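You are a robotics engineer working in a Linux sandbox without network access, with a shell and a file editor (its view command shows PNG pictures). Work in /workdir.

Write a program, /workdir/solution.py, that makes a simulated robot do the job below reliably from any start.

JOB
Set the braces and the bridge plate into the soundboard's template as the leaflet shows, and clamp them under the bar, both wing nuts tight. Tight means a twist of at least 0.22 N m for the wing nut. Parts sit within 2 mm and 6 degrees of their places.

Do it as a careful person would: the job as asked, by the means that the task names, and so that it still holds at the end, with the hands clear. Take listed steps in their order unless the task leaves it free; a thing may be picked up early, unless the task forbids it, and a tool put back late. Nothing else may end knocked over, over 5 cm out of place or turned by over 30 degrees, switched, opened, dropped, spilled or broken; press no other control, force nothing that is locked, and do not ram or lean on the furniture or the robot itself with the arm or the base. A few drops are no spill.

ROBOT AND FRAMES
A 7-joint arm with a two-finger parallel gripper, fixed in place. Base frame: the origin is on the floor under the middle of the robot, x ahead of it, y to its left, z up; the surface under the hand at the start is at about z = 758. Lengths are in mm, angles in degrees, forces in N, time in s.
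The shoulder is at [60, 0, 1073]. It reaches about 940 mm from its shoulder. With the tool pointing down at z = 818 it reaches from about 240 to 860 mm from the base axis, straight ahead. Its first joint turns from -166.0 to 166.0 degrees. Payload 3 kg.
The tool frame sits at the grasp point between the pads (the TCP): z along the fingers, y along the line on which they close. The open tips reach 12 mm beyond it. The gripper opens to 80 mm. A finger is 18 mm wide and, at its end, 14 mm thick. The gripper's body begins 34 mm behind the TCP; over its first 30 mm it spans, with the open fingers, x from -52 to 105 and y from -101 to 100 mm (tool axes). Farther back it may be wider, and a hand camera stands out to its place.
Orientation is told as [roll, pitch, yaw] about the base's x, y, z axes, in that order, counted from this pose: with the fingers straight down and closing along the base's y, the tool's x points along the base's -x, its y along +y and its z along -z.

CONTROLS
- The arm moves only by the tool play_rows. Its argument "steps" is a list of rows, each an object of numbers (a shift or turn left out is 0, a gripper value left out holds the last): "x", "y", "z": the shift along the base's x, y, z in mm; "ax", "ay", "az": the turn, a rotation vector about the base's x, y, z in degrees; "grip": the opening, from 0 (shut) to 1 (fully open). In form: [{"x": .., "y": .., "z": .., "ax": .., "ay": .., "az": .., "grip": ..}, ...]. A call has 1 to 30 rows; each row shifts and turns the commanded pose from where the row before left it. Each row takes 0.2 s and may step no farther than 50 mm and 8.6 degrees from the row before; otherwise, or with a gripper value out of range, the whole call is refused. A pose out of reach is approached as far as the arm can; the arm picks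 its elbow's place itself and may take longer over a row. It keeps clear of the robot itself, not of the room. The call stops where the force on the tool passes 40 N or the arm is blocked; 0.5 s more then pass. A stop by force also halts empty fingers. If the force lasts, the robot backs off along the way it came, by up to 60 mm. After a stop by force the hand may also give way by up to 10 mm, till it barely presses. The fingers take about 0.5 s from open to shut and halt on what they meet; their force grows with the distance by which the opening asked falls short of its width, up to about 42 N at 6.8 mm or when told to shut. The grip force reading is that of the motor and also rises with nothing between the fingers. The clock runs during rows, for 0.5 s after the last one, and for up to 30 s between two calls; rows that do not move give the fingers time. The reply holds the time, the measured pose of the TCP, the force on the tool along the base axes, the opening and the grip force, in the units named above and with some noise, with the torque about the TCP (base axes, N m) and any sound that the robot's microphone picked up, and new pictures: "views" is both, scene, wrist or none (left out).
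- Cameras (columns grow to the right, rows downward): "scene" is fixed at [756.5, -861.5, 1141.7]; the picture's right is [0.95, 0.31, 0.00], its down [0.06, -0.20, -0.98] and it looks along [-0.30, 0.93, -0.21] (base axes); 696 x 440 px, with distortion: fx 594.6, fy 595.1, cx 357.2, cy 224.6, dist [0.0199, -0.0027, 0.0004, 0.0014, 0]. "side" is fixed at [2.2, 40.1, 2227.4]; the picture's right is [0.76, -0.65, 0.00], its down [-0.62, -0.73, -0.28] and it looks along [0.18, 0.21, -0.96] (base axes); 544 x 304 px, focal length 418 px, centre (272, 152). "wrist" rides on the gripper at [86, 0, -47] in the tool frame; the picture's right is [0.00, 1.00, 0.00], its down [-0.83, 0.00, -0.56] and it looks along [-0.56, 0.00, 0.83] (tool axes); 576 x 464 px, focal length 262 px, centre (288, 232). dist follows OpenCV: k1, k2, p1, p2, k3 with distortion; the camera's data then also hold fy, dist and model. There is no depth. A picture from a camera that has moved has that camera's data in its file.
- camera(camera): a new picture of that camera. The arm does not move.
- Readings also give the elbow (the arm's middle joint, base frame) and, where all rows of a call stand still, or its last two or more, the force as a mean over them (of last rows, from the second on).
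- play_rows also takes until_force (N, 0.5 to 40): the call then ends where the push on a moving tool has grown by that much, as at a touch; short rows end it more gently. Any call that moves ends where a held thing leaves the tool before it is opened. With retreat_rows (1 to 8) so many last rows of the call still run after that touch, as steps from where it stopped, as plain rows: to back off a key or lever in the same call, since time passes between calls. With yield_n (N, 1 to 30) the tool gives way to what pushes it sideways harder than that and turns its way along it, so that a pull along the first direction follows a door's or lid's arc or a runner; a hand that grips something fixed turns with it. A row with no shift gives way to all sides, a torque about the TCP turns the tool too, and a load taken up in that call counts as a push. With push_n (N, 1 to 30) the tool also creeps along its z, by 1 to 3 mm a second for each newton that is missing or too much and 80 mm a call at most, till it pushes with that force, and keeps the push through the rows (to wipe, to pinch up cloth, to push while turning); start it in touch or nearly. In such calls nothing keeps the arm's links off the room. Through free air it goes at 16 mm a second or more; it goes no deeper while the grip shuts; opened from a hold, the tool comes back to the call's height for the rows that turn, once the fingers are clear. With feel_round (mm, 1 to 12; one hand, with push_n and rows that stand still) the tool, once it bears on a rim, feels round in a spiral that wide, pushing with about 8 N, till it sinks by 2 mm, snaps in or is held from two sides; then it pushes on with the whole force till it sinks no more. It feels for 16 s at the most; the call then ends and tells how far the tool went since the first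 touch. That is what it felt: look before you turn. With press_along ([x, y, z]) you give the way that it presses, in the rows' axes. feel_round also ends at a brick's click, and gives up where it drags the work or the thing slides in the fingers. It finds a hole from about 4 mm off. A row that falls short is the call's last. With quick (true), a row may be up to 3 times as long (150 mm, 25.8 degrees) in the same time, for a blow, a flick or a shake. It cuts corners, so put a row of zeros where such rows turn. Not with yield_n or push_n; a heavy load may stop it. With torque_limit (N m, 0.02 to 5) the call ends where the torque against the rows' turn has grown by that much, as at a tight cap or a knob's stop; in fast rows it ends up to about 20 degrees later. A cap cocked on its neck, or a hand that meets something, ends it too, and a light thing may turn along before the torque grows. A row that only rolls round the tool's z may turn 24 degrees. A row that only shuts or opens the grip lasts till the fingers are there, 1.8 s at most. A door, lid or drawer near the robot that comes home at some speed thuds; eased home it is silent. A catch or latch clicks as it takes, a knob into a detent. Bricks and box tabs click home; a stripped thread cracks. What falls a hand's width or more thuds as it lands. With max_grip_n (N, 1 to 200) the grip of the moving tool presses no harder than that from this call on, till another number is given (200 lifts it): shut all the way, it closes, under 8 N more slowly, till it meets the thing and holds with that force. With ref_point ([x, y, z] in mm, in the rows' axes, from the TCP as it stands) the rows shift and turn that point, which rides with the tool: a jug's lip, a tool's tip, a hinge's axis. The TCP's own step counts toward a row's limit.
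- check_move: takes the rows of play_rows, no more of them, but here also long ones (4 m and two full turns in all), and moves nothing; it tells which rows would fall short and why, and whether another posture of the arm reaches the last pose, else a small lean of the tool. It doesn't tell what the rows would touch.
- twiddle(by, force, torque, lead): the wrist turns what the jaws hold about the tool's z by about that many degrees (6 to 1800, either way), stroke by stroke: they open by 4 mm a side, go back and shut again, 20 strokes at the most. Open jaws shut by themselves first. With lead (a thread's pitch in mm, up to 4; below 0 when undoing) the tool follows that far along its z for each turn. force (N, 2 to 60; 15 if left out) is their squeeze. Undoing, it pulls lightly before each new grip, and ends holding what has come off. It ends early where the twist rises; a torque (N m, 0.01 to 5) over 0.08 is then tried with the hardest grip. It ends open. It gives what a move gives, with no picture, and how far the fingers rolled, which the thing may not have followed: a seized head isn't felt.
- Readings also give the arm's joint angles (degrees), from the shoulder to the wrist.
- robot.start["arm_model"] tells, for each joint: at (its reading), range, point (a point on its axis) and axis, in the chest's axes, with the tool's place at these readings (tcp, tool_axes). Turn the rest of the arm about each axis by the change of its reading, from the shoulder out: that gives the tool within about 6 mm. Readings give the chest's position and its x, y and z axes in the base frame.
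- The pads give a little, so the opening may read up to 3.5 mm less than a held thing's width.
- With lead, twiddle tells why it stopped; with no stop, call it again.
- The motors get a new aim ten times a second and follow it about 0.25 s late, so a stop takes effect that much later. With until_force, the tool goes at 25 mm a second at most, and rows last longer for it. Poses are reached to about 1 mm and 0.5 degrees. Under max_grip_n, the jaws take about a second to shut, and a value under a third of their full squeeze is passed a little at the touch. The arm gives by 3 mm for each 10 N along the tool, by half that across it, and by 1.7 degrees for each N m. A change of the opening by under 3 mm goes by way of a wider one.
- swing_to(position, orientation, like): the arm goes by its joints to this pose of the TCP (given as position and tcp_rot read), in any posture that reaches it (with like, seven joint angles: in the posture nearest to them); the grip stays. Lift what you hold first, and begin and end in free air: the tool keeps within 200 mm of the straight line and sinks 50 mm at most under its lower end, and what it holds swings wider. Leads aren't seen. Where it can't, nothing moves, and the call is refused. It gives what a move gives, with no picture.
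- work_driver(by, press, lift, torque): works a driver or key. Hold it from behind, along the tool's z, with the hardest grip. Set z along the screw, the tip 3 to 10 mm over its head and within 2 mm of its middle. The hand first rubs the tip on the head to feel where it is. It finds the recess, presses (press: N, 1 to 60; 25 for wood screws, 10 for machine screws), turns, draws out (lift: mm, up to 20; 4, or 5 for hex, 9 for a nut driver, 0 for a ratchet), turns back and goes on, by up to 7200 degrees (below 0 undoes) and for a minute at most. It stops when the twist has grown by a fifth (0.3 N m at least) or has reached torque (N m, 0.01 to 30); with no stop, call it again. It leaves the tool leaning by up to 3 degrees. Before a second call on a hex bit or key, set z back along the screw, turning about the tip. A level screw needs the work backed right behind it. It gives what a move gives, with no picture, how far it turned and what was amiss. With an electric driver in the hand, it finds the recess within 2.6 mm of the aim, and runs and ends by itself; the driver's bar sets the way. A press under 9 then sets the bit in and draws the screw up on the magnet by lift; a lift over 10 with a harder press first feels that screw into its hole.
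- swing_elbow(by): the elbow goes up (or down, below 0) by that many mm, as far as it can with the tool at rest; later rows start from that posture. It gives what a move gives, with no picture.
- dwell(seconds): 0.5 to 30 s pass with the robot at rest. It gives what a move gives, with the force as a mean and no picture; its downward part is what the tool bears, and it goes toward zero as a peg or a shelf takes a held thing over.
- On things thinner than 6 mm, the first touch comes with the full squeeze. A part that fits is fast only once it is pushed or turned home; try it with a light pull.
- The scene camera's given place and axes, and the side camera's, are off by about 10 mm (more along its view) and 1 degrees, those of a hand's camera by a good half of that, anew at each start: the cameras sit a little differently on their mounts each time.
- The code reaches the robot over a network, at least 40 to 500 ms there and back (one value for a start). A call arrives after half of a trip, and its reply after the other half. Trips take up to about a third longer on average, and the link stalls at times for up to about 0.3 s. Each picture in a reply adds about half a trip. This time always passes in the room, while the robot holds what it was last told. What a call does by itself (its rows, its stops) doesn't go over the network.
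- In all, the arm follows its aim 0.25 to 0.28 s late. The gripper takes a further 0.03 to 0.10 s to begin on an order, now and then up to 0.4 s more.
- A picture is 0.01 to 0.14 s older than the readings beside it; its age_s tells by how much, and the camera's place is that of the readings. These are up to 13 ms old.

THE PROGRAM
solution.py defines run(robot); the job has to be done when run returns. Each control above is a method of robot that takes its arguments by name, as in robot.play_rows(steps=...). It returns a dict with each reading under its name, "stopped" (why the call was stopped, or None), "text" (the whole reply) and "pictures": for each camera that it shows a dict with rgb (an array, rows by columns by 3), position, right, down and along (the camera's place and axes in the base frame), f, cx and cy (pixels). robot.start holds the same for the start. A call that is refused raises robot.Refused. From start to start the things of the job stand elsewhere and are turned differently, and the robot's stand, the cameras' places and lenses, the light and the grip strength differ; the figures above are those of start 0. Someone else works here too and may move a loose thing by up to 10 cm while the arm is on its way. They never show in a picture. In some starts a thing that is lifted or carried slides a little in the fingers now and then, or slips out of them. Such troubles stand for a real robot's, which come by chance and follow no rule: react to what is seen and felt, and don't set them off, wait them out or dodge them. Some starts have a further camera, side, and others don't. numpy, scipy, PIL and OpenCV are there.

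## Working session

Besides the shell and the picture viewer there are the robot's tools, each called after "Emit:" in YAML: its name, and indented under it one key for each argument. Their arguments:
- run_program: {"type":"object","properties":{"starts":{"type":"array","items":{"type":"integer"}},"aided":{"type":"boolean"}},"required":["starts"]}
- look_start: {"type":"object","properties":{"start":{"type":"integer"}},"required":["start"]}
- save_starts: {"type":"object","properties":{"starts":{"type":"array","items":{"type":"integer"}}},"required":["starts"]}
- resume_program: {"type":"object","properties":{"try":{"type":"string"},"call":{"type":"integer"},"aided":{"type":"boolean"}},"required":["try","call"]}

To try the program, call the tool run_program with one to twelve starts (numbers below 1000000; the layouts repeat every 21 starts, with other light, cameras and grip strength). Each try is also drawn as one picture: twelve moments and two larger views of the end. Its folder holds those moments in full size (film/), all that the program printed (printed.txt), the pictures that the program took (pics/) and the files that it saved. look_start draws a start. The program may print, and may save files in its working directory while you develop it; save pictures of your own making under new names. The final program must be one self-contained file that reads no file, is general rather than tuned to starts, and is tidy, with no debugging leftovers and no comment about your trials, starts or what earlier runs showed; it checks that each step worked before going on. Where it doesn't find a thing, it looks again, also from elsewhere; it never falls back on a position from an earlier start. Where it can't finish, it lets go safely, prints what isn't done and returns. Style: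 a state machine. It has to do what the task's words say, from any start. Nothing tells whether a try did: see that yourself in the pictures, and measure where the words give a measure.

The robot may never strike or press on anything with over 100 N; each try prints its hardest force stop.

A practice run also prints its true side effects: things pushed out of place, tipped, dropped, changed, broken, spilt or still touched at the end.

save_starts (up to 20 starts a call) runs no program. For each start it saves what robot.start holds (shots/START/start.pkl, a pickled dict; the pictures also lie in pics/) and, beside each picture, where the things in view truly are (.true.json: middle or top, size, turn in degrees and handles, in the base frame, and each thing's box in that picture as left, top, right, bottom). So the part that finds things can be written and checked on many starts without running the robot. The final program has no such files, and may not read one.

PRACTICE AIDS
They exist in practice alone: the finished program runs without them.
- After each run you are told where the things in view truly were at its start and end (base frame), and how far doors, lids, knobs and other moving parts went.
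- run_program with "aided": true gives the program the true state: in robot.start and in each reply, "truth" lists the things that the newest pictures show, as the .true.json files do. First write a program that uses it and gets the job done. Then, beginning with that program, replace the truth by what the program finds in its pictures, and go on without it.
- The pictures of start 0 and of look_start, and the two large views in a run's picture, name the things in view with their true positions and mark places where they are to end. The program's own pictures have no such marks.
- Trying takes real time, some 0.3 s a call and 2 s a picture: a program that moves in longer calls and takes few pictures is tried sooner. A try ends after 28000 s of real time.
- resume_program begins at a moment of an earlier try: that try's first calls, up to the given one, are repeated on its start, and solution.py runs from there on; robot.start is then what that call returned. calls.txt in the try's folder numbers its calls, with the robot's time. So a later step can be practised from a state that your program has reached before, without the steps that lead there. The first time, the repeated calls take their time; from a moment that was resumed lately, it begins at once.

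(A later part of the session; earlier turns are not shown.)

```bash
cd /workdir && cat dev/src/60_job.py
```

```text
# ---------------------------------------------------------------------------- the job

# Poses of the hand: x, y, z, heading, pitch.
CALIBRATION_POSES = [(0, -40, 250, 90, 15), (-30, -20, 170, 170, 10), (40, 0, 140, 90, 28),
                     (40, -70, 130, 90, -10), (100, -20, 170, 10, 10)]
SURVEY_POSES = [(250, -170, 250, 90, 12), (460, -170, 250, 80, 12), (450, 60, 250, 70, 12),
                (260, 70, 250, 80, 12), (-240, -150, 250, 90, 12), (-400, -150, 250, 105, 12),
                (-330, 40, 250, 110, 12)]
BOARD_POSES = [(-110, -50, 170, 90, 18), (0, 40, 170, 90, 18), (110, -50, 170, 90, 18),
               (0, -170, 170, 90, 12)]
SEARCH_SHIFTS = [(0, 0, 0, 0, 0), (50, 40, -40, -25, 5), (-50, 40, -40, 25, 5)]
PARKING_POSE = (0, -60, 330, 90, 0)
LOOKING_GAP = 70.0
TURNING_GAP = 50.0
NEAR_SEAT = (1.5, 1.5, 2, 2, 2, 1)
MAX_SETBACKS = 10
MAX_ROUNDS = 16
MAX_STROKES = 20
NUT_SEAT = BLOCK_TOP + CLAMP.height
TIGHT = 0.4


def seats_for(kind, seat):
    """The poses in which a part fits its seat."""
    yaws = range(0, 360, 30) if kind is NUT else (0,) if kind.mark or kind is PLATE else (0, 180)
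    return [seat @ pose(yaw=yaw) for yaw in yaws]


def offset_from(thing, seat):
    """How far the ends and the top of a part are from a seat at most, along x, y and z."""
    kind = thing.kind
    points = [(-kind.length / 2, 0, 0), (kind.length / 2, 0, 0), (0, 0, kind.height)]
    return np.abs(apply(thing.pose, points) - apply(seat, points)).max(0)


def is_seated(thing, seat):
    kind = thing.kind
    if kind is NUT or kind.toppled_from:
        return False
    return min(offset_from(thing, way).max() for way in seats_for(kind, seat)) < (3 if kind is CLAMP else 1.8)


def approach_height(kind):
    """How high above its seat a part is clear of what it has to go into."""
    return {BLUE: 23, CLAMP: STUD_TOP - BLOCK_TOP + 8}.get(kind, 10)


class Job:
    """A state machine. Each state is a method that does its work and returns the next state."""

    def __init__(self, robot):
        self.arm = Arm(robot)
        self.steps = [*SLOTS, (CLAMP, CLAMP_SEAT), *((NUT, pose(x, 0, STUD_TOP)) for x in STUD_X)]
        self.slack_nuts = []    # the nuts on the studs that have yet to be found tight
        self.bench = None
        self.views = []
        self.part = self.grasp = self.slide = None
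        self.hold = None        # the tool's pose in the frame of the part that it holds
        self.trail = []         # poses round which the part in work is to be looked for
        self.sources = {}       # for each kind, where a part of it was lifted from
        self.in_doubt = False   # whether the parts in the slots need a look
        self.setbacks = self.rounds = self.surveys = 0

    def run(self):
        state = self.find_board
        while state:
            try:
                state = state()
            except (Trouble, self.arm.robot.Refused) as trouble:
                print(f'{state.__name__}: {trouble}')
                self.setbacks += 1
                if state == self.finish:
                    break
                state = self.recover if self.setbacks <= MAX_SETBACKS else self.finish
        undone = [kind.name for kind, _ in self.steps] + ['tightening a wing nut'] * len(self.slack_nuts)
        if undone:
            print('Not done:', ', '.join(undone))

    # ------------------------------------------------------------------------ helpers

    @property
    def held(self):
        return Thing(self.part.kind, self.arm.tool @ inv(self.hold))

    def travel(self, goal, gap=None):
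        """Takes the hand to a pose, gently if it holds something."""
        arm = self.arm
        hand = np.r_[BODY_POINTS, finger_points(round(arm.gap)), finger_points(gap or 0)]
        if self.bench is None:
            path = arc(arm.aim, goal, arm.shoulder)
        elif self.hold is None:
            path = plan_route(arm.aim, goal, self.bench.room(), arm.shoulder, hand, 45)
        else:
            load = Thing(self.part.kind, inv(self.hold)).underside
            path = plan_route(arm.aim, goal, self.bench.room(), arm.shoulder, np.r_[hand, load], 20)
            self.trail += [tool @ inv(self.hold) for tool in path]
        arm.follow(path, [gap])
        arm.raise_elbow()

    def look_from(self, poses):
        views = []
        for tool in poses:
            self.travel(drawn_in(tool, self.arm.shoulder, self.bench and self.bench.room()), FULL_GAP)
            views.append(self.arm.look())
        return views

    def look_round(self, place, span, sides=(-55, 55)):
        """Views from above of a stretch of some length along a pose's x axis."""
        yaw = bearing(place[:3, 0])
        heading = min((yaw, yaw + 180), key=lambda heading: abs(
            wrist_turn(hand_pose(*place[:3, 3], heading), self.arm.shoulder)))
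        return self.look_from([pose(*place[:3, 3], heading) @
                               hand_pose(15 - 0.2 * span + 40 * (side == 0), side, 60 + 0.3 * span, 0)
                               for side in sides])

    def hover(self, hold):
        """Comes above a way to touch the part, and makes sure that the part is still there."""
        tool, room, fingers = self.part.stance @ hold, self.bench.room(), finger_points(LOOKING_GAP)
        height = next((h for h in (50, 65) if room.admits(raised(tool, h), fingers, 5)), 80)
        self.trail = [self.part.pose]
        self.travel(raised(tool, height), LOOKING_GAP)
        view = self.arm.look()
        slack = (0, 1, 0, 0, 0, 1) if self.part.kind is CLAMP else (1.5, 1.5, 0, 0, 0, 2)
        seen, support = fit(self.part, [view], slack, (6, 3, 1.5))
        if support < 0.15 / (1 + self.setbacks):
            raise Trouble(f'the {self.part.kind.name} is not where it was')
        self.part.pose = seen.pose
        self.surveys = 0
        return seen.stance @ hold

    def come_near(self, tool, gap):
        """Sets the opening, and comes down to just above all that lies round the fingers' goal."""
        arm = self.arm
        above = raised(tool, 6 - self.bench.room().headroom(apply(tool, finger_points(gap)), 8))
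        arm.set_gap(gap)
        arm.follow([*line(arm.aim, above, 20), above])
        arm.correct(above, 0.7)

    def come_down(self, tool, gap):
        self.come_near(tool, gap)
        self.arm.lower(tool[2, 3], 5, 5)
        if self.arm.tool[2, 3] > tool[2, 3] + 3:
            raise Trouble('something is in the way of the fingers')
        self.arm.correct(tool, 0.9)

    def check_grip(self):
        if not -3.6 < self.arm.gap - self.part.kind.width < 1.5:
            raise Trouble(f'the {self.part.kind.name} is not between the fingers')

    def let_go(self):
        self.trail = [self.held.pose]
        self.arm.set_gap(self.part.kind.width + 2 * RELEASE_SLACK)
        self.hold = None
        self.arm.rise(40)

    def step_done(self, thing):
        self.bench.seated.append(thing)
        self.steps.pop(0)
        self.trail = []
        self.setbacks = self.rounds = 0

    def candidates(self):
        """The loose things that the next step can use."""
        return [thing for thing in self.bench.loose if thing.kind in postures(self.steps[0][0])]

    # ------------------------------------------------------------------------ looking

    def find_board(self):
        arm = self.arm
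        azimuth = bearing(arm.tool[:3, 3] - arm.shoulder)
        board = spot_board(arm.first_view) if not self.setbacks else None
        for radius, turn in product((420, 540), (0, 35, -35, 70, -70, 105, -105)):
            if board is not None:
                break
            place = arm.shoulder + apply(pose(yaw=azimuth + turn), (radius, 0, 0))
            self.travel(hand_pose(*place, azimuth + turn, 10))
            board = spot_board(arm.look())
        if board is None:
            raise Trouble('the template is not seen')
        arm.adopt(board, NOMINAL_MOUNT)
        return self.calibrate

    def calibrate(self):
        self.views = self.look_from([hand_pose(*numbers) for numbers in CALIBRATION_POSES])
        self.arm.adopt(*calibrate(self.views, self.arm.board))
        return self.survey

    def survey(self):
        """Looks over the whole bench, each time from other places."""
        shift = SEARCH_SHIFTS[self.surveys % len(SEARCH_SHIFTS)]
        poses = SURVEY_POSES + (BOARD_POSES if self.bench else [])
        views = self.views + self.look_from([hand_pose(*np.add(numbers, shift)) for numbers in poses])
        self.views = []
        self.surveys += 1
        self.bench = self.bench or Bench(views)
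        wanted = [kind for kind, _ in self.steps]
        self.bench.update(views, wanted)
        if len(self.candidates()) == wanted.count(wanted[0]):
            return self.choose
        found = []
        for trail in filter(None, [self.trail, *self.bench.leads()]):
            near = near_views(views, np.mean([place[:3, 3] for place in trail], axis=0))
            if len(near) > 1:
                found.append(trace(wanted[0], trail, near, self.bench.terrain()))
        if not found:
            return self.choose
        self.part = max(found, key=lambda pair: pair[1])[0]
        self.trail = [self.part.pose]
        return self.search

    def search(self):
        """Looks closely round the trail for the next step's part."""
        kind, seat = self.steps[0]
        points = np.array([place[:3, 3] for place in self.trail])
        middle = pose(*points.mean(0)[:2], min(points[:, 2].min(), 30), bearing(self.trail[-1][:3, 0]))
        span = min(kind.length + norm(np.ptp(points[:, :2], axis=0)) + 30, 330)
        views = self.look_round(middle, span, (-70, 0, 70))
        self.bench.loose = [thing for thing in self.bench.loose if thing is not self.part]
        terrain = self.bench.terrain()
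        thing, support = trace(kind, self.trail, views, terrain)
        if kind is not NUT and norm((middle - seat)[:2, 3]) < 60:
            in_seat, its_support = fit(Thing(kind, seat), views, NEAR_SEAT, (7, 4, 2, 1.5))
            if its_support > support - 0.05 and not is_sunk(in_seat, terrain):
                thing, support = in_seat, its_support
        if support > 0.45:
            self.bench.add(thing)
        return self.choose if support > 0.45 or self.surveys else self.survey

    def choose(self):
        """Picks the part for the next step, and the way to get hold of it."""
        self.rounds += 1
        if self.rounds > MAX_ROUNDS or not self.steps + self.slack_nuts:
            return self.finish
        self.arm.unwind(hand_pose(*PARKING_POSE))
        if self.slack_nuts:
            return self.run_nut_down
        kind, seat = self.steps[0]
        seats, shoulder = seats_for(kind, seat), self.arm.shoulder
        rooms = {thing: self.bench.room(thing) for thing in self.candidates()}
        if not rooms:
            print(f'The {kind.name} is not found.')
            return self.survey if self.surveys < len(SEARCH_SHIFTS) else self.finish
        for thing in rooms:
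            if is_seated(thing, seat):
                self.bench.loose.remove(thing)
                self.step_done(Thing(kind, seat))
                return self.choose
        if self.in_doubt:
            return self.inspect
        goals = {thing: ledges(thing.kind, seats, room, shoulder) if thing.kind.toppled_from else seats
                 for thing, room in rooms.items()}
        grasps = {thing: plan_grasp(thing, goals[thing], room, shoulder) for thing, room in rooms.items()}
        self.part = min(grasps, key=lambda thing: (
            thing.pose[2, 3] < 5, grasps[thing].cost if grasps[thing] else np.inf))
        self.grasp = grasps[self.part]
        if self.grasp and self.grasp.cost < max(17 - 3 * self.setbacks, 12):
            return self.take

        def ease(moved):
            grasp = plan_grasp(moved, goals[self.part], room, shoulder, 12)
            return grasp and 13 - grasp.cost

        def nearness(moved):
            gain = norm(self.part.pose[:2, 3] - shoulder[:2]) - norm(moved.pose[:2, 3] - shoulder[:2])
            return gain > 45 and gain

        room, floor = rooms[self.part], self.bench.floor(self.part)
        self.slide = plan_slide(self.part, room, floor, shoulder, ease)
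        if not self.slide and self.grasp:
            return self.take
        self.slide = self.slide or plan_slide(self.part, room, floor, shoulder, nearness)
        if not self.slide:
            raise Trouble(f'the hand has no room at the {kind.name}')
        return self.slide_clear

    def inspect(self):
        """Any part that has left its slot is to be set again."""
        self.in_doubt, self.part, self.trail = False, None, []
        views = self.look_from([hand_pose(*numbers) for numbers in BOARD_POSES])
        for thing in self.bench.seated[::-1]:
            seen, support = fit(thing, views_of(thing, views), NEAR_SEAT)
            if support < 0.4 or not is_seated(seen, thing.pose):
                self.bench.seated.remove(thing)
                self.steps.insert(0, (thing.kind, thing.pose))
                self.trail = [thing.pose]
        return self.search if self.trail else self.choose

    # ------------------------------------------------------------------------ handling

    def slide_clear(self):
        """Slides a part that the fingers cannot get round into the open."""
        arm, part = self.arm, self.part
        slide, shift, goal = self.slide
        tool = self.hover(slide.hold)
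        self.trail += line(part.pose, goal, 5)
        if slide.play:
            self.come_down(tool, slide.gap)
            start = arm.aim
            arm.play(line(start, shift @ start, 5), until_force=8)
            arm.follow(line(arm.aim, start, 3)[:1])
        else:
            self.come_near(tool, slide.gap)
            if not arm.lower(tool[2, 3] - 4, 2) or arm.tool[2, 3] > tool[2, 3] + 3:
                raise Trouble(f'the top of the {part.kind.name} is not felt')
            arm.press([arm.aim] * 4, 7)
            top = arm.aim
            for stage in line(top, shift @ top, 16):
                arm.press(line(arm.aim, raised(stage, arm.aim[2, 3] - top[2, 3]), 4), 7)
                if arm.tool[2, 3] < top[2, 3] - 3:
                    break
        arm.rise(30)
        return self.search

    def take(self):
        arm, part, grasp = self.arm, self.part, self.grasp
        self.come_down(self.hover(grasp.hold), grasp.gap)
        arm.set_gap(0)
        self.check_grip()
        offset = step_between(grasp.hold, inv(part.stance) @ arm.tool)
        self.hold = pose(offset[0], 0, offset[2]) @ grasp.hold
        self.bench.loose.remove(part)
        if part.kind is BLUE and offset_from(part, grasp.seat)[:2].max() < 8:
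            return self.press_home
        self.sources[part.kind] = part.stance
        arm.rise(12)
        self.check_grip()
        return self.carry

    def carry(self):
        kind = self.part.kind
        if kind is NUT:
            stud = self.steps[0][1][:3, 3]
            turn = self.stroke_end(stud) + 180 - heading_and_lean(self.hold)[0]
            self.grasp.seat = pose(*stud, turn)
            for place in way_round_board(self.held.pose[:2, 3], stud):
                turn = bearing(place - self.arm.shoulder[:2]) + 45 - heading_and_lean(self.hold)[0]
                self.travel(pose(*place, 22, turn) @ self.hold)
        self.travel(raised(self.grasp.seat @ self.hold, approach_height(kind)))
        return self.start_nut if kind is NUT else self.stand_up if kind.toppled_from else self.seat

    def line_up(self, attempt):
        """Brings the held part just above its seat. Returns the tool's pose for the seated part."""
        arm, height = self.arm, approach_height(self.part.kind)
        if attempt:
            arm.rise(self.grasp.seat[2, 3] + height - self.held.pose[2, 3])
        self.check_grip()
        goal = self.grasp.seat @ self.hold
        above = raised(goal, height - 3)
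        arm.follow([*line(arm.aim, above, 10), above])
        arm.correct(above, 0.5)
        return goal

    def stand_up(self):
        """Lets a toppled brace tip off the board's edge onto its foot."""
        self.arm.lower(self.line_up(0)[2, 3] - 3, 3)
        self.arm.rise(1)
        self.let_go()
        self.trail = [landing(self.part.kind, self.grasp.seat).pose]
        return self.search

    def push_in(self, slack):
        """Lowers the held part and feels round wherever it bears on a rim. Tells whether it is down."""
        arm, goal = self.arm, self.grasp.seat @ self.hold
        tips = apply(goal, finger_points(self.part.kind.width))
        home = goal[2, 3] + max(TEMPLATE_TOP - tips[:, 2].min(), 0)
        for _ in range(4):
            arm.lower(home - 3, 3)
            before = arm.tool[2, 3]
            if before > home + 1:
                arm.press([arm.aim] * 2, 8, feel_round=4 if self.part.kind is CLAMP else 3)
            if norm((arm.tool - goal)[:2, 3]) > 5:
                break
            if arm.tool[2, 3] < home + slack:
                return True
            if arm.tool[2, 3] > before - 1.5:
                break
        return False

    def seat(self):
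        """The blue brace gets one attempt, since lifting it again may pull the red one out."""
        for attempt in range(3):
            self.line_up(attempt)
            if self.push_in(1 + 0.5 * attempt) or self.part.kind is BLUE:
                return self.check_seated
        self.in_doubt = True
        raise Trouble(f'the {self.part.kind.name} does not go into its place')

    def press_home(self):
        """Seats the blue brace from where it hangs at the crossing."""
        arm, goal = self.arm, self.grasp.seat @ self.hold
        for _ in range(2):
            arm.play(line(arm.aim, raised(goal, arm.tool[2, 3] - goal[2, 3]), 1.5), until_force=5)
            if self.push_in(1.5):
                return self.check_seated
        self.in_doubt = True
        raise Trouble(f'the {BLUE.name} does not go into its place')

    def check_seated(self):
        self.let_go()
        self.in_doubt = self.steps[1][0] is CLAMP
        self.part = Thing(self.part.kind, self.grasp.seat)
        self.bench.loose.append(self.part)
        views = self.look_round(self.part.pose, min(self.part.kind.length, 230))
        seen, support = fit(self.part, views, NEAR_SEAT, (7, 4, 2, 1.5))
        return self.choose if support > 0.45 and is_seated(seen, self.part.pose) else self.search

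    # ------------------------------------------------------------------------ the nuts

    def stroke_end(self, stud):
        """The heading at which a clockwise stroke of the wrist ends."""
        return bearing(stud - self.arm.shoulder) - 45

    def start_nut(self):
        """Sets the nut on its stud and turns it under a light push until the thread takes it."""
        arm, axis = self.arm, self.grasp.seat[:2, 3]
        for attempt in range(3):
            goal = self.line_up(attempt)
            arm.lower(goal[2, 3] - 7, 3)
            if attempt:
                arm.press([arm.aim] * 2, 5, feel_round=2)
            arm.press(screw(arm.aim, axis, 180, 0, 8), 4)
            if arm.tool[2, 3] < goal[2, 3] - 3.5:
                nut = Thing(NUT, pose(*axis, self.held.pose[2, 3], bearing(self.held.pose[:3, 0])))
                arm.set_gap(TURNING_GAP)
                self.hold = None
                self.step_done(nut)
                self.slack_nuts = [thing for thing in self.bench.seated[::-1] if thing.kind is NUT]
                return self.run_nut_down
            arm.rise(approach_height(NUT))
            arm.follow(screw(arm.aim, axis, -180, 0, 8))
        raise Trouble('the wing nut does not go onto its stud')

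    def run_nut_down(self):
        """Half a turn at a time, with the fingers on the hub, until the nut is tight."""
        arm, nut = self.arm, self.slack_nuts[0]
        axis, last = nut.pose[:2, 3], self.stroke_end(nut.pose[:3, 3])

        def tool_at(turn):
            return hand_pose(*axis, NUT_SEAT + TIP + 4, last + turn)

        def turn_left():
            return (heading_and_lean(arm.aim)[0] - last + 60) % 360 - 60

        if norm(arm.tool[:2, 3] - axis) > 15 or arm.tool[2, 3] > STUD_TOP + 30:
            self.travel(raised(tool_at(90), 40), TURNING_GAP)
            arm.lower(tool_at(90)[2, 3], 5, 5)
        arm.follow(line(arm.aim, tool_at(turn_left()), 5))
        arm.correct(tool_at(turn_left()), 0.5)
        for _ in range(MAX_STROKES):
            turn = (bearing(nut.pose[:3, 0]) - last - 30) % 180 + 30
            arm.follow(screw(arm.aim, axis, turn_left() - turn, arm.aim[2, 3] - tool_at(0)[2, 3], 22.5))
            arm.play([arm.aim], [0])
            if arm.gap < NUT.width - 4:
                self.bench.seated.remove(nut)
                self.slack_nuts = []
                self.steps.insert(0, (NUT, pose(*axis, STUD_TOP)))
                self.trail = [nut.pose]
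                raise Trouble('the wing nut has come off its stud')
            pace = 22.5 if nut.pose[2, 3] > NUT_SEAT + 2.5 else 9
            tight = (arm.play(screw(arm.aim, axis, turn, turn * THREAD_PITCH / 360, pace), torque_limit=0.2)
                     and self.tighten(axis, turn_left() + 15))
            z = nut.pose[2, 3] - (turn - turn_left()) * THREAD_PITCH / 360
            nut.pose = pose(*axis, max(z, NUT_SEAT), last + turn_left())
            arm.set_gap(TURNING_GAP)
            if tight and z < NUT_SEAT + 4:
                arm.rise(45)
                self.slack_nuts.pop(0)
                return self.choose
            if tight:
                break
        raise Trouble('the wing nut does not get tight on the bar')

    def tighten(self, axis, angle):
        """Turns on in small steps, by an angle at most. Tells whether the nut is tight."""
        arm = self.arm
        for tool in screw(arm.aim, axis, max(angle, 3), 0, 3):
            if arm.reading['torque'][2] > TIGHT - 0.05 and arm.twist() > TIGHT:
                return True
            arm.follow([tool])
        return False

    # ------------------------------------------------------------------------ trouble and end

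    def clear_hand(self):
        """Sets what the hand holds down where it came from, and lifts the empty hand."""
        arm = self.arm
        if self.hold is not None and arm.gap > self.part.kind.width - 3.6:
            back = self.sources[self.part.kind] @ self.hold
            self.travel(raised(back, 15))
            arm.lower(back[2, 3] - 4, 3)
            self.let_go()
        elif self.hold is not None:
            self.trail = last_stretch(self.trail, self.held.pose)
        elif arm.gap > 1:
            arm.set_gap(arm.gap + 2 * RELEASE_SLACK)
        self.hold = None
        arm.rise(max(130 - arm.tool[2, 3], 0) if self.bench else 0)

    def recover(self):
        had_part = self.hold is not None
        self.clear_hand()
        if self.bench is None:
            self.arm.adopt(np.eye(4), NOMINAL_MOUNT)
            return self.find_board
        self.arm.unwind(hand_pose(*PARKING_POSE))
        if self.slack_nuts:
            return self.run_nut_down
        return self.search if self.trail and (had_part or self.setbacks % 2 == 0) else self.survey

    def finish(self):
        try:
            self.clear_hand()
        except Trouble:
            self.arm.lower(TIP, 3, 5)
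            self.arm.set_gap(self.arm.gap + 2 * RELEASE_SLACK)
            self.hold = None
        if self.bench:
            self.travel(hand_pose(*PARKING_POSE), FULL_GAP)


def run(robot):
    Job(robot).run()
```

```bash
cd /workdir && cat dev/src/40_plan.py
```

```text
# ---------------------------------------------------------------------------- planning

WORK_AREA = (620.0, 350.0)
CLUTTER_HEIGHT = 30.0
MAX_STRETCH = 708.0
MAX_WRIST_TURN = 140.0
RELEASE_SLACK = 2.5
OVERHANG = 1.5
# The gripper's body, the box on its one side, the camera on its other, and the wrist.
BODY_POINTS = np.concatenate([
    *(lattice((-x, x), (-y, y), (z, z), 8)
      for x, y, z in ((19, 96, -34), (23, 102, -43), (27, 102, -65), (32, 102, -100))),
    lattice((-53, -28), (-19, 19), (-84, -43), 9),
    *(lattice((x, x), (-19, 19), (z, z), 8) for x, z in (
        (40, -78), (55, -70), (68, -60), (78, -53), (88, -46), (98, -56), (108, -68), (92, -86))),
    *(at_height(circle(58, 12), z) for z in (-110, -180, -260))])


@cache
def finger_points(gap):
    """Points on the tips and the outer faces of the fingers."""
    points = []
    for z, inner, outer, half in FINGER_LEVELS[:3]:
        points.append(lattice((-half, half), (gap / 2 + inner, gap / 2 + outer), (z, z), 2.5))
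    points.append(lattice((-10, 10), (gap / 2 + 2, gap / 2 + 22), (-16, -16), 4))
    points = np.concatenate(points)
    return np.r_[points, points * (1, -1, 1)]


def within_reach(tool, shoulder):
    return (stretch(tool, shoulder) < MAX_STRETCH and norm((tool[:3, 3] - shoulder)[:2]) > 230
            and abs(wrist_turn(tool, shoulder)) < MAX_WRIST_TURN)


def strain(tool, shoulder):
    """A cost for poses near the limits of the arm."""
    return (max(stretch(tool, shoulder) - 660, 0) / 6 +
            max(abs(wrist_turn(tool, shoulder)) - 110, 0) / 10)


class Bench:
    """What is known to stand where."""

    def __init__(self, views):
        free = carve(views, 0)[0]
        wall, front = np.argmax(free.sum(0) > 60), np.argmax(free.sum(1) > 200)
        right, back = (WORK_AREA - MAP_ORIGIN).astype(int)
        leaflet = find_leaflet(free)
        self.surface = np.zeros(MAP_SHAPE, bool)
        self.surface[front + 3:, wall + 3:] = True
        stand = apply(leaflet, lattice((-212, 212), (0, 200), (0, 0), 500))
        self.surface &= ~footprint([FIXTURE[0].corners, stand], 2)
        self.region = self.surface.copy()
        self.region[back:] = self.region[:, right:] = False
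        self.fixed = np.zeros(MAP_SHAPE, np.float32)
        self.fixed[:, :wall] = 2000
        for depth in range(0, 140, 3):
            step = apply(leaflet, lattice((-214, 214), (depth, 200), (0, 0), 500))
            self.fixed[footprint([step])] = (depth + 3) / LEAFLET_SLOPE
        for solid in FIXTURE:
            self.fixed[footprint([solid.corners])] = solid.corners[:, 2].max()
        for polygon, height in ((TEMPLATE, TEMPLATE_TOP), (SOUND_HOLE, BOARD_TOP)):
            cv2.fillPoly(self.fixed, [np.round(polygon - MAP_ORIGIN).astype(np.int32)], height)
        self.loose, self.seated, self.rests = [], [], []
        self.clutter = np.zeros(MAP_SHAPE, bool)

    def update(self, views, wanted):
        """Replaces the loose things by those that the views show."""
        self.loose = find_things(views, wanted, self.region)
        for thing in self.loose:
            if thing.kind is PLATE and thing.pose[2, 3] > REST.height / 2:
                self.rests = [Thing(REST, raised(thing.pose, -REST.height))]
        known = footprint([c for thing in self.loose + self.rests for c in thing.corners], 9)
        self.clutter = grown(grown(carve(views, 3)[1] & self.surface & ~known, -2), 3)

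    def add(self, thing):
        self.loose.append(thing)
        self.clutter &= ~footprint(thing.corners, 16)

    def leads(self):
        """Trails for a part that is missing: through unknown things, and all over the board."""
        count, _, stats, centres = cv2.connectedComponentsWithStats(np.uint8(self.clutter & self.region))
        yaws = range(0, 180, 10)
        trails = [[pose(*centres[i] + MAP_ORIGIN, 0, yaw) for yaw in yaws]
                  for i in range(1, count) if stats[i, 4] > 150]
        return trails + [[pose(*point, yaw) for point in lattice((x, x + 100), (y, y + 120), (24, 24), 25)
                          for yaw in yaws] for x in (-230, -110, 10, 130) for y in (-130, 10)]

    def floor(self, thing):
        """The map of where a thing may be slid to."""
        level = self.surface if thing.pose[2, 3] < 5 else self.fixed == TEMPLATE_TOP
        return level | footprint(thing.corners, 4)

    def terrain(self, without=None):
        """The heights of all that is known."""
        heights = self.fixed.copy()
        for thing in self.loose + self.seated + self.rests:
            for solid, corners in zip(thing.kind.solids, thing.corners) if thing is not without else ():
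                cells = footprint([corners])
                places = at_height(np.argwhere(cells)[:, ::-1] + MAP_ORIGIN, 0)
                tops = [(apply(thing.pose, face[0]) - places) @ normal / normal[2] for face, normal
                        in zip(solid.faces, solid.normals @ thing.pose[:3, :3].T) if normal[2] > 0.5]
                heights[cells] = np.maximum(heights[cells], np.min(tops, axis=0))
        return heights

    def room(self, without=None):
        return Room(np.maximum(self.terrain(without), np.float32(CLUTTER_HEIGHT) * self.clutter))


class Room:
    """A height map for keeping the hand clear."""

    def __init__(self, heights):
        self.heights, self.padded = heights, {}

    def headroom(self, points, margin):
        """How high the lowest of some points is above what lies within a margin of it."""
        if margin not in self.padded:
            kernel = cv2.getStructuringElement(cv2.MORPH_ELLIPSE, (2 * margin + 1,) * 2)
            self.padded[margin] = cv2.dilate(self.heights, kernel)
        return np.min(points[:, 2] - sample(self.padded[margin], points[:, :2] - MAP_ORIGIN))

    def admits(self, tool, fingers, margin):
        return (self.headroom(apply(tool, fingers), margin) > 0.3 and
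                self.headroom(apply(tool, BODY_POINTS), margin + 2) > 2)


def wrist_turn(tool, shoulder):
    """How far the wrist is turned from the middle of its range."""
    return wrap(heading_and_lean(tool)[0] - bearing(tool[:3, 3] - shoulder) - 45)


def stretch(tool, shoulder):
    """The least distance from the shoulder to the wrist at which the arm holds this pose."""
    offset = tool[:3, 3] - 207 * tool[:3, 2] - shoulder
    along = offset @ tool[:3, 2]
    return float(np.hypot(along, np.sqrt(max(offset @ offset - along ** 2, 0)) - 88))


def drawn_in(tool, shoulder, room=None):
    """A pose for looking, moved toward the robot until it is within reach and clear."""
    for _ in range(30):
        if stretch(tool, shoulder) < MAX_STRETCH - 3 and (
                room is None or room.admits(tool, finger_points(FULL_GAP), 10)):
            break
        back = (shoulder - tool[:3, 3])[:2]
        tool = pose(*back / norm(back) * 10, 3) @ tool
    return tool


def line(start, goal, pace=45.0):
    """A straight path with at most that many mm from pose to pose."""
    step = step_between(start, goal)
    count = int(max(norm(step[:3]) / pace, norm(step[3:]) / 8)) + 1
    return [stepped(start, step * k / count) for k in range(1, count + 1)]


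def screw(start, axis, angle, sink, pace):
    """A clockwise turn about a vertical axis, with at most that many degrees from pose to pose."""
    count = int(np.ceil(abs(angle) / pace))
    return [pose(*axis, -sink * k / count, -angle * k / count) @ pose(*-axis) @ start
            for k in range(1, count + 1)]


def arc(start, goal, shoulder, inward=0.0, pace=45.0):
    """A path that swings round the shoulder and keeps the wrist within its range."""
    def polar(tool):
        offset = tool[:3, 3] - shoulder
        return np.r_[norm(offset[:2]), bearing(offset), offset[2], wrist_turn(tool, shoulder),
                     heading_and_lean(tool)[1]]

    def cartesian(share):
        radius, azimuth, z, turn, *lean = first + share * change
        radius -= inward * np.sin(np.pi * share)
        place = shoulder + apply(pose(z=z, yaw=azimuth), (radius, 0, 0))
        return stepped(hand_pose(*place, azimuth + turn + 45), np.r_[0, 0, 0, lean])

    first, change = polar(start), polar(goal) - polar(start)
    change[1] = wrap(change[1])
    sweep = np.radians(change[1]) * max(first[0], first[0] + change[0])
    length = norm([abs(change[0]) + np.pi * inward, sweep, change[2]])
    turn = np.hypot(change[1] + change[3], norm(change[4:]))
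    count = int(max(length, 6 * turn) / pace) + 1
    return [cartesian(k / count) for k in range(1, count + 1)]


def plan_route(start, goal, room, shoulder, points, pace):
    """The lowest clear way up, across and down for some points of the tool frame."""
    low, high = sorted((start[2, 3], goal[2, 3]))
    options = product((0, 12, 25, 40, 60, 90, 130, 180, 240), (0, 60, 130, 200))
    for lift, inward in sorted(options, key=lambda option: option[0] + option[1] / 2):
        ends = [raised(end, max(min(high, 80) + lift - end[2, 3], 0)) for end in (start, goal)]
        fine = arc(*ends, shoulder, inward, 12)
        margin = [min(10, 1 + min(k, len(fine) - 1 - k)) for k in range(len(fine))]
        if all(norm((tool[:3, 3] - shoulder)[:2]) > 220 and room.headroom(apply(tool, points), m) > 7
               for tool, m in zip(fine, margin)):
            return (line(start, ends[0], pace) + [ends[0]] + arc(*ends, shoulder, inward, pace) +
                    [ends[1]] + line(ends[1], goal, pace))
    raise Trouble('no clear way is found')


def way_round_board(start, stud):
    """Places over the level bench by which a nut gets to a stud; a fall does least harm there."""
    side = np.sign(stud[0])
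    if norm(start, np.inf) < 225 and abs(start[1]) < 142:
        return []
    front = [(x, -185) for x in side * np.array([-265, 0, 265]) if side * x > side * start[0]]
    return np.array([*front * bool(side * start[0] < 225 and (start[1] < 142 or side * start[0] < 0)),
                     (side * 265, 0)])


def last_stretch(trail, end):
    """The poses of a trail that led up to a pose on it. A fall is noticed about that late."""
    distances = np.array([norm(step_between(place, end)) for place in trail])
    return [place for place, distance in zip(trail[:distances.argmin()], distances) if distance < 110] + [end]


@dataclass
class Grasp:
    """The tool's pose in the part's frame, the opening to come with, and where the part goes."""
    hold: np.ndarray
    gap: float
    seat: np.ndarray
    cost: float


@cache
def holds(kind):
    """Ways to grip a part across its width, the best first, with their costs."""
    limit, tips, skews = kind.length / 2 - 12, (5.5, 10.5), (0,)
    if kind is NUT:
        limit, tips, skews = 0, (2,), (0, -14, 14, -28, 28)
    elif kind is PLATE:
        limit, tips = 10, (2,)
    elif kind is CLAMP:
        limit = 45
    elif kind.toppled_from:
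        limit, tips = kind.length / 2 - taper(kind.length) - 4, (2,)
    offsets = np.arange(-(limit // 5), limit // 5 + 1) * 5
    # Gripped far from its notch, the blue brace pivots in the fingers and jams at the crossing.
    best_x, weight = {CLAMP: (0, 0.3), BLUE: (10, 0.2)}.get(kind, (0, 0.06))
    ways = []
    for x, tip, skew, way, pitch in product(offsets, tips, skews, (1, -1), range(-40, 41, 8)):
        slant = abs(np.sin(np.radians(pitch)))
        depth = min(kind.top(x - 5), kind.top(x + 5)) - tip - 0.5 * PAD_HALF_WIDTH * slant
        if depth < 2.8 or kind.mark and abs(x - NOTCH_X) < 12:
            continue
        cost = abs(x - best_x) * weight + abs(pitch) / 4 + abs(skew) / 7 + max(8 - depth, 0)
        tips_pose = hand_pose(x, 0, tip + PAD_HALF_WIDTH * slant, 90 - 90 * way + skew, pitch)
        ways.append((tips_pose @ pose(z=-TIP), cost))
    return sorted(ways, key=lambda pair: pair[1])


def plan_grasp(thing, seats, room, shoulder, limit=np.inf):
    """The best grasp under a cost that suits both where a part lies and one of its seats."""
    kind, stance, best = thing.kind, thing.stance, None
    margins = {5: 0, 3: 2, 2: 6, 1: 14}
    closed = finger_points(kind.width + 2 * RELEASE_SLACK)
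    opened = {margin: finger_points(kind.width + 2 * margin + 2) for margin in margins}
    for hold, cost in holds(kind):
        if cost >= limit:
            break
        lift = np.clip(0.5 - room.headroom(apply(stance @ hold, opened[1]), 1), 0, 2)
        hold, cost = raised(hold, lift), cost + 2 * lift
        tool = stance @ hold
        if not (room.admits(tool, opened[1], 1) and within_reach(tool, shoulder)):
            continue
        margin = next(m for m in margins if room.admits(tool, opened[m], m))
        for seat in seats:
            there = raised(seat @ hold, 2 if kind is PLATE else 0)
            spare = next((m for m in margins if room.admits(there, closed, m)), None)
            if spare and within_reach(there, shoulder):
                total = (cost + margins[margin] + margins[spare] / 2 +
                         strain(tool, shoulder) + strain(there, shoulder))
                if total < limit:
                    best, limit = Grasp(hold, kind.width + 2 * margin + 2, seat, total), total
    return best


def landing(kind, ledge):
    """The brace on its foot, as it comes down from a ledge."""
    return Thing(kind.toppled_from, ledge @ pose(0, -9, -BOARD_TOP))


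def ledges(kind, seats, room, shoulder):
    """Poses in which a toppled brace juts out over the board's edge, its foot outward.

    Let go there, it tips off and makes a quarter turn on its way down to the bench.
    """
    length, width = BOARD_SIZE
    ways = [pose(yaw=yaw) @ pose(x, -across / 2 - OVERHANG, BOARD_TOP)
            for yaw, (along, across) in zip(range(0, 360, 90), [(length, width), (width, length)] * 2)
            for x in np.linspace(15 - along / 2, along / 2 - 15, 7)]
    strip = lattice((-kind.length / 2 - 5, kind.length / 2 + 5), (-25, -4), (1 - BOARD_TOP,) * 2, 4)
    clear = [way for way in ways if room.headroom(apply(way, strip), 3) > 0 and
             room.headroom(Thing(kind, way).underside, 3) > -1]
    return [way for way in clear if plan_grasp(landing(kind, way), seats, room, shoulder, 12)] or clear


@dataclass
class Slide:
    """A way to slide a part: the fingers press on its top, or they rake it along from one side.

    It holds the tool's first pose and the directions to go in, both in the part's frame. A rake
    goes some way (the play) before the part has turned to it (by the skew) and moves along.
    """
    hold: np.ndarray
    gap: float
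    angles: tuple
    play: float = 0.0
    skew: float = 0.0
    may_topple: bool = False


@cache
def rakes(kind):
    """Ways to push on a part's flank with the sides of both fingers, the best first.

    A tall part tilts until it lies against fingers that lean over it.
    """
    gap = float(np.clip(kind.length - 46, 4, 70))
    ways = []
    for x, side, skew, way, lean in product(
            (0, -gap / 3, gap / 3), (90, -90), (0, -12, 12, -24, 24), (1, -1), range(0, 33, 8)):
        play = (6 + (gap / 2 + 14 + abs(x)) * abs(np.tan(np.radians(skew))) +
                (kind.height - 2) * np.tan(np.radians(lean)))
        tool = (pose(yaw=skew) @ pose(x, yaw=side) @
                hand_pose(1 - play - kind.width / 2, 0, 2.5, 90 - 90 * way, way * lean) @
                pose(way * PAD_HALF_WIDTH, 0, -TIP))
        topples = np.tan(np.radians(lean)) > 0.65 * kind.width / kind.height
        ways.append((abs(x) / 4 + lean + abs(skew), Slide(tool, gap, (side + skew,), play, skew, topples)))
    return [slide for _, slide in sorted(ways, key=lambda way: way[0])]


@cache
def presses(kind):
    """Ways to press on a part with the fingertips, the best first.

    A tall part tips over unless it goes mostly along its length.
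    """
    angles = tuple(angle for angle in np.arange(28) * 90 / 7
                   if kind is NUT or abs(np.sin(np.radians(angle))) <= 0.9 * kind.width / kind.height)
    if kind is NUT:
        return [Slide(hand_pose(0, 0, kind.height, heading, pitch) @ pose(z=-TIP), 22, angles)
                for pitch in (0, -8, 8) for heading in (90, -90)]
    flat = max(kind.length / 2 - taper(kind.length) - 10, 0)
    leans = [(0, 0), *((pitch, 0) for pitch in (-10, 10, -20, 20, -30, 30)),
             *((0, roll) for roll in (-8, 8, -16, 16))]
    ways = []
    for x, y, heading, (pitch, roll) in product({0, -flat, flat}, (0, -4, 4, -8, 8), range(0, 360, 30), leans):
        if not (y and (pitch or roll)):
            lowest = pose(8 * np.sign(pitch), 12 * np.sign(roll), -TIP)
            tool = hand_pose(x, y, kind.height, heading, pitch, roll) @ lowest
            ways.append((abs(x) / 20 + abs(y) / 2 + abs(pitch) / 2 + abs(roll), Slide(tool, 0, angles)))
    return [slide for _, slide in sorted(ways, key=lambda way: way[0])]


def plan_slide(thing, room, floor, shoulder, merit):
    """A short slide over the floor (a map) to a place that has some merit, or None.

    Returns the slide, the tool's shift and the part's new pose.
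    """
    def shift(angle, distance):
        return pose(*apply(pose(yaw=bearing(thing.pose[:3, 0]) + angle), (distance, 0, 0)))

    def admitted(slide, angle=0, distance=0):
        tools = (shift(angle, d) @ stance @ slide.hold for d in np.arange(distance, -10, -10).clip(0))
        return all(within_reach(tool, shoulder) and room.admits(tool, finger_points(slide.gap), margin)
                   for tool in tools)

    stance, every = thing.stance, rakes(thing.kind)
    safe = [slide for slide in every if not slide.may_topple]
    square = [slide for slide in safe if not slide.skew]
    for slides, margin in ((square, 3), (safe, 3), (presses(thing.kind), 3), (every, 3), (presses(thing.kind), 1)):
        slides = [slide for slide in slides if admitted(slide)]
        ways = {(angle, slide.skew) for slide in slides for angle in slide.angles}
        for distance in range(15, 140, 10):
            found = []
            for angle, skew in sorted(ways):
                moved = Thing(thing.kind, shift(angle, distance) @ stance @ pose(yaw=skew))
                points = moved.underside
                if (room.headroom(points, min(distance // 10, 3)) < -4 or
                        not sample(floor, points[:, :2] - MAP_ORIGIN).all()):
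                    ways.remove((angle, skew))
                    continue
                slide = next((slide for slide in slides if angle in slide.angles and
                              admitted(slide, angle, distance + slide.play)), None)
                value = slide and merit(moved)
                if value:
                    found.append((value, slide, shift(angle, distance + slide.play), moved.pose))
            if found:
                return max(found, key=lambda way: way[0])[1:]
    return None
```

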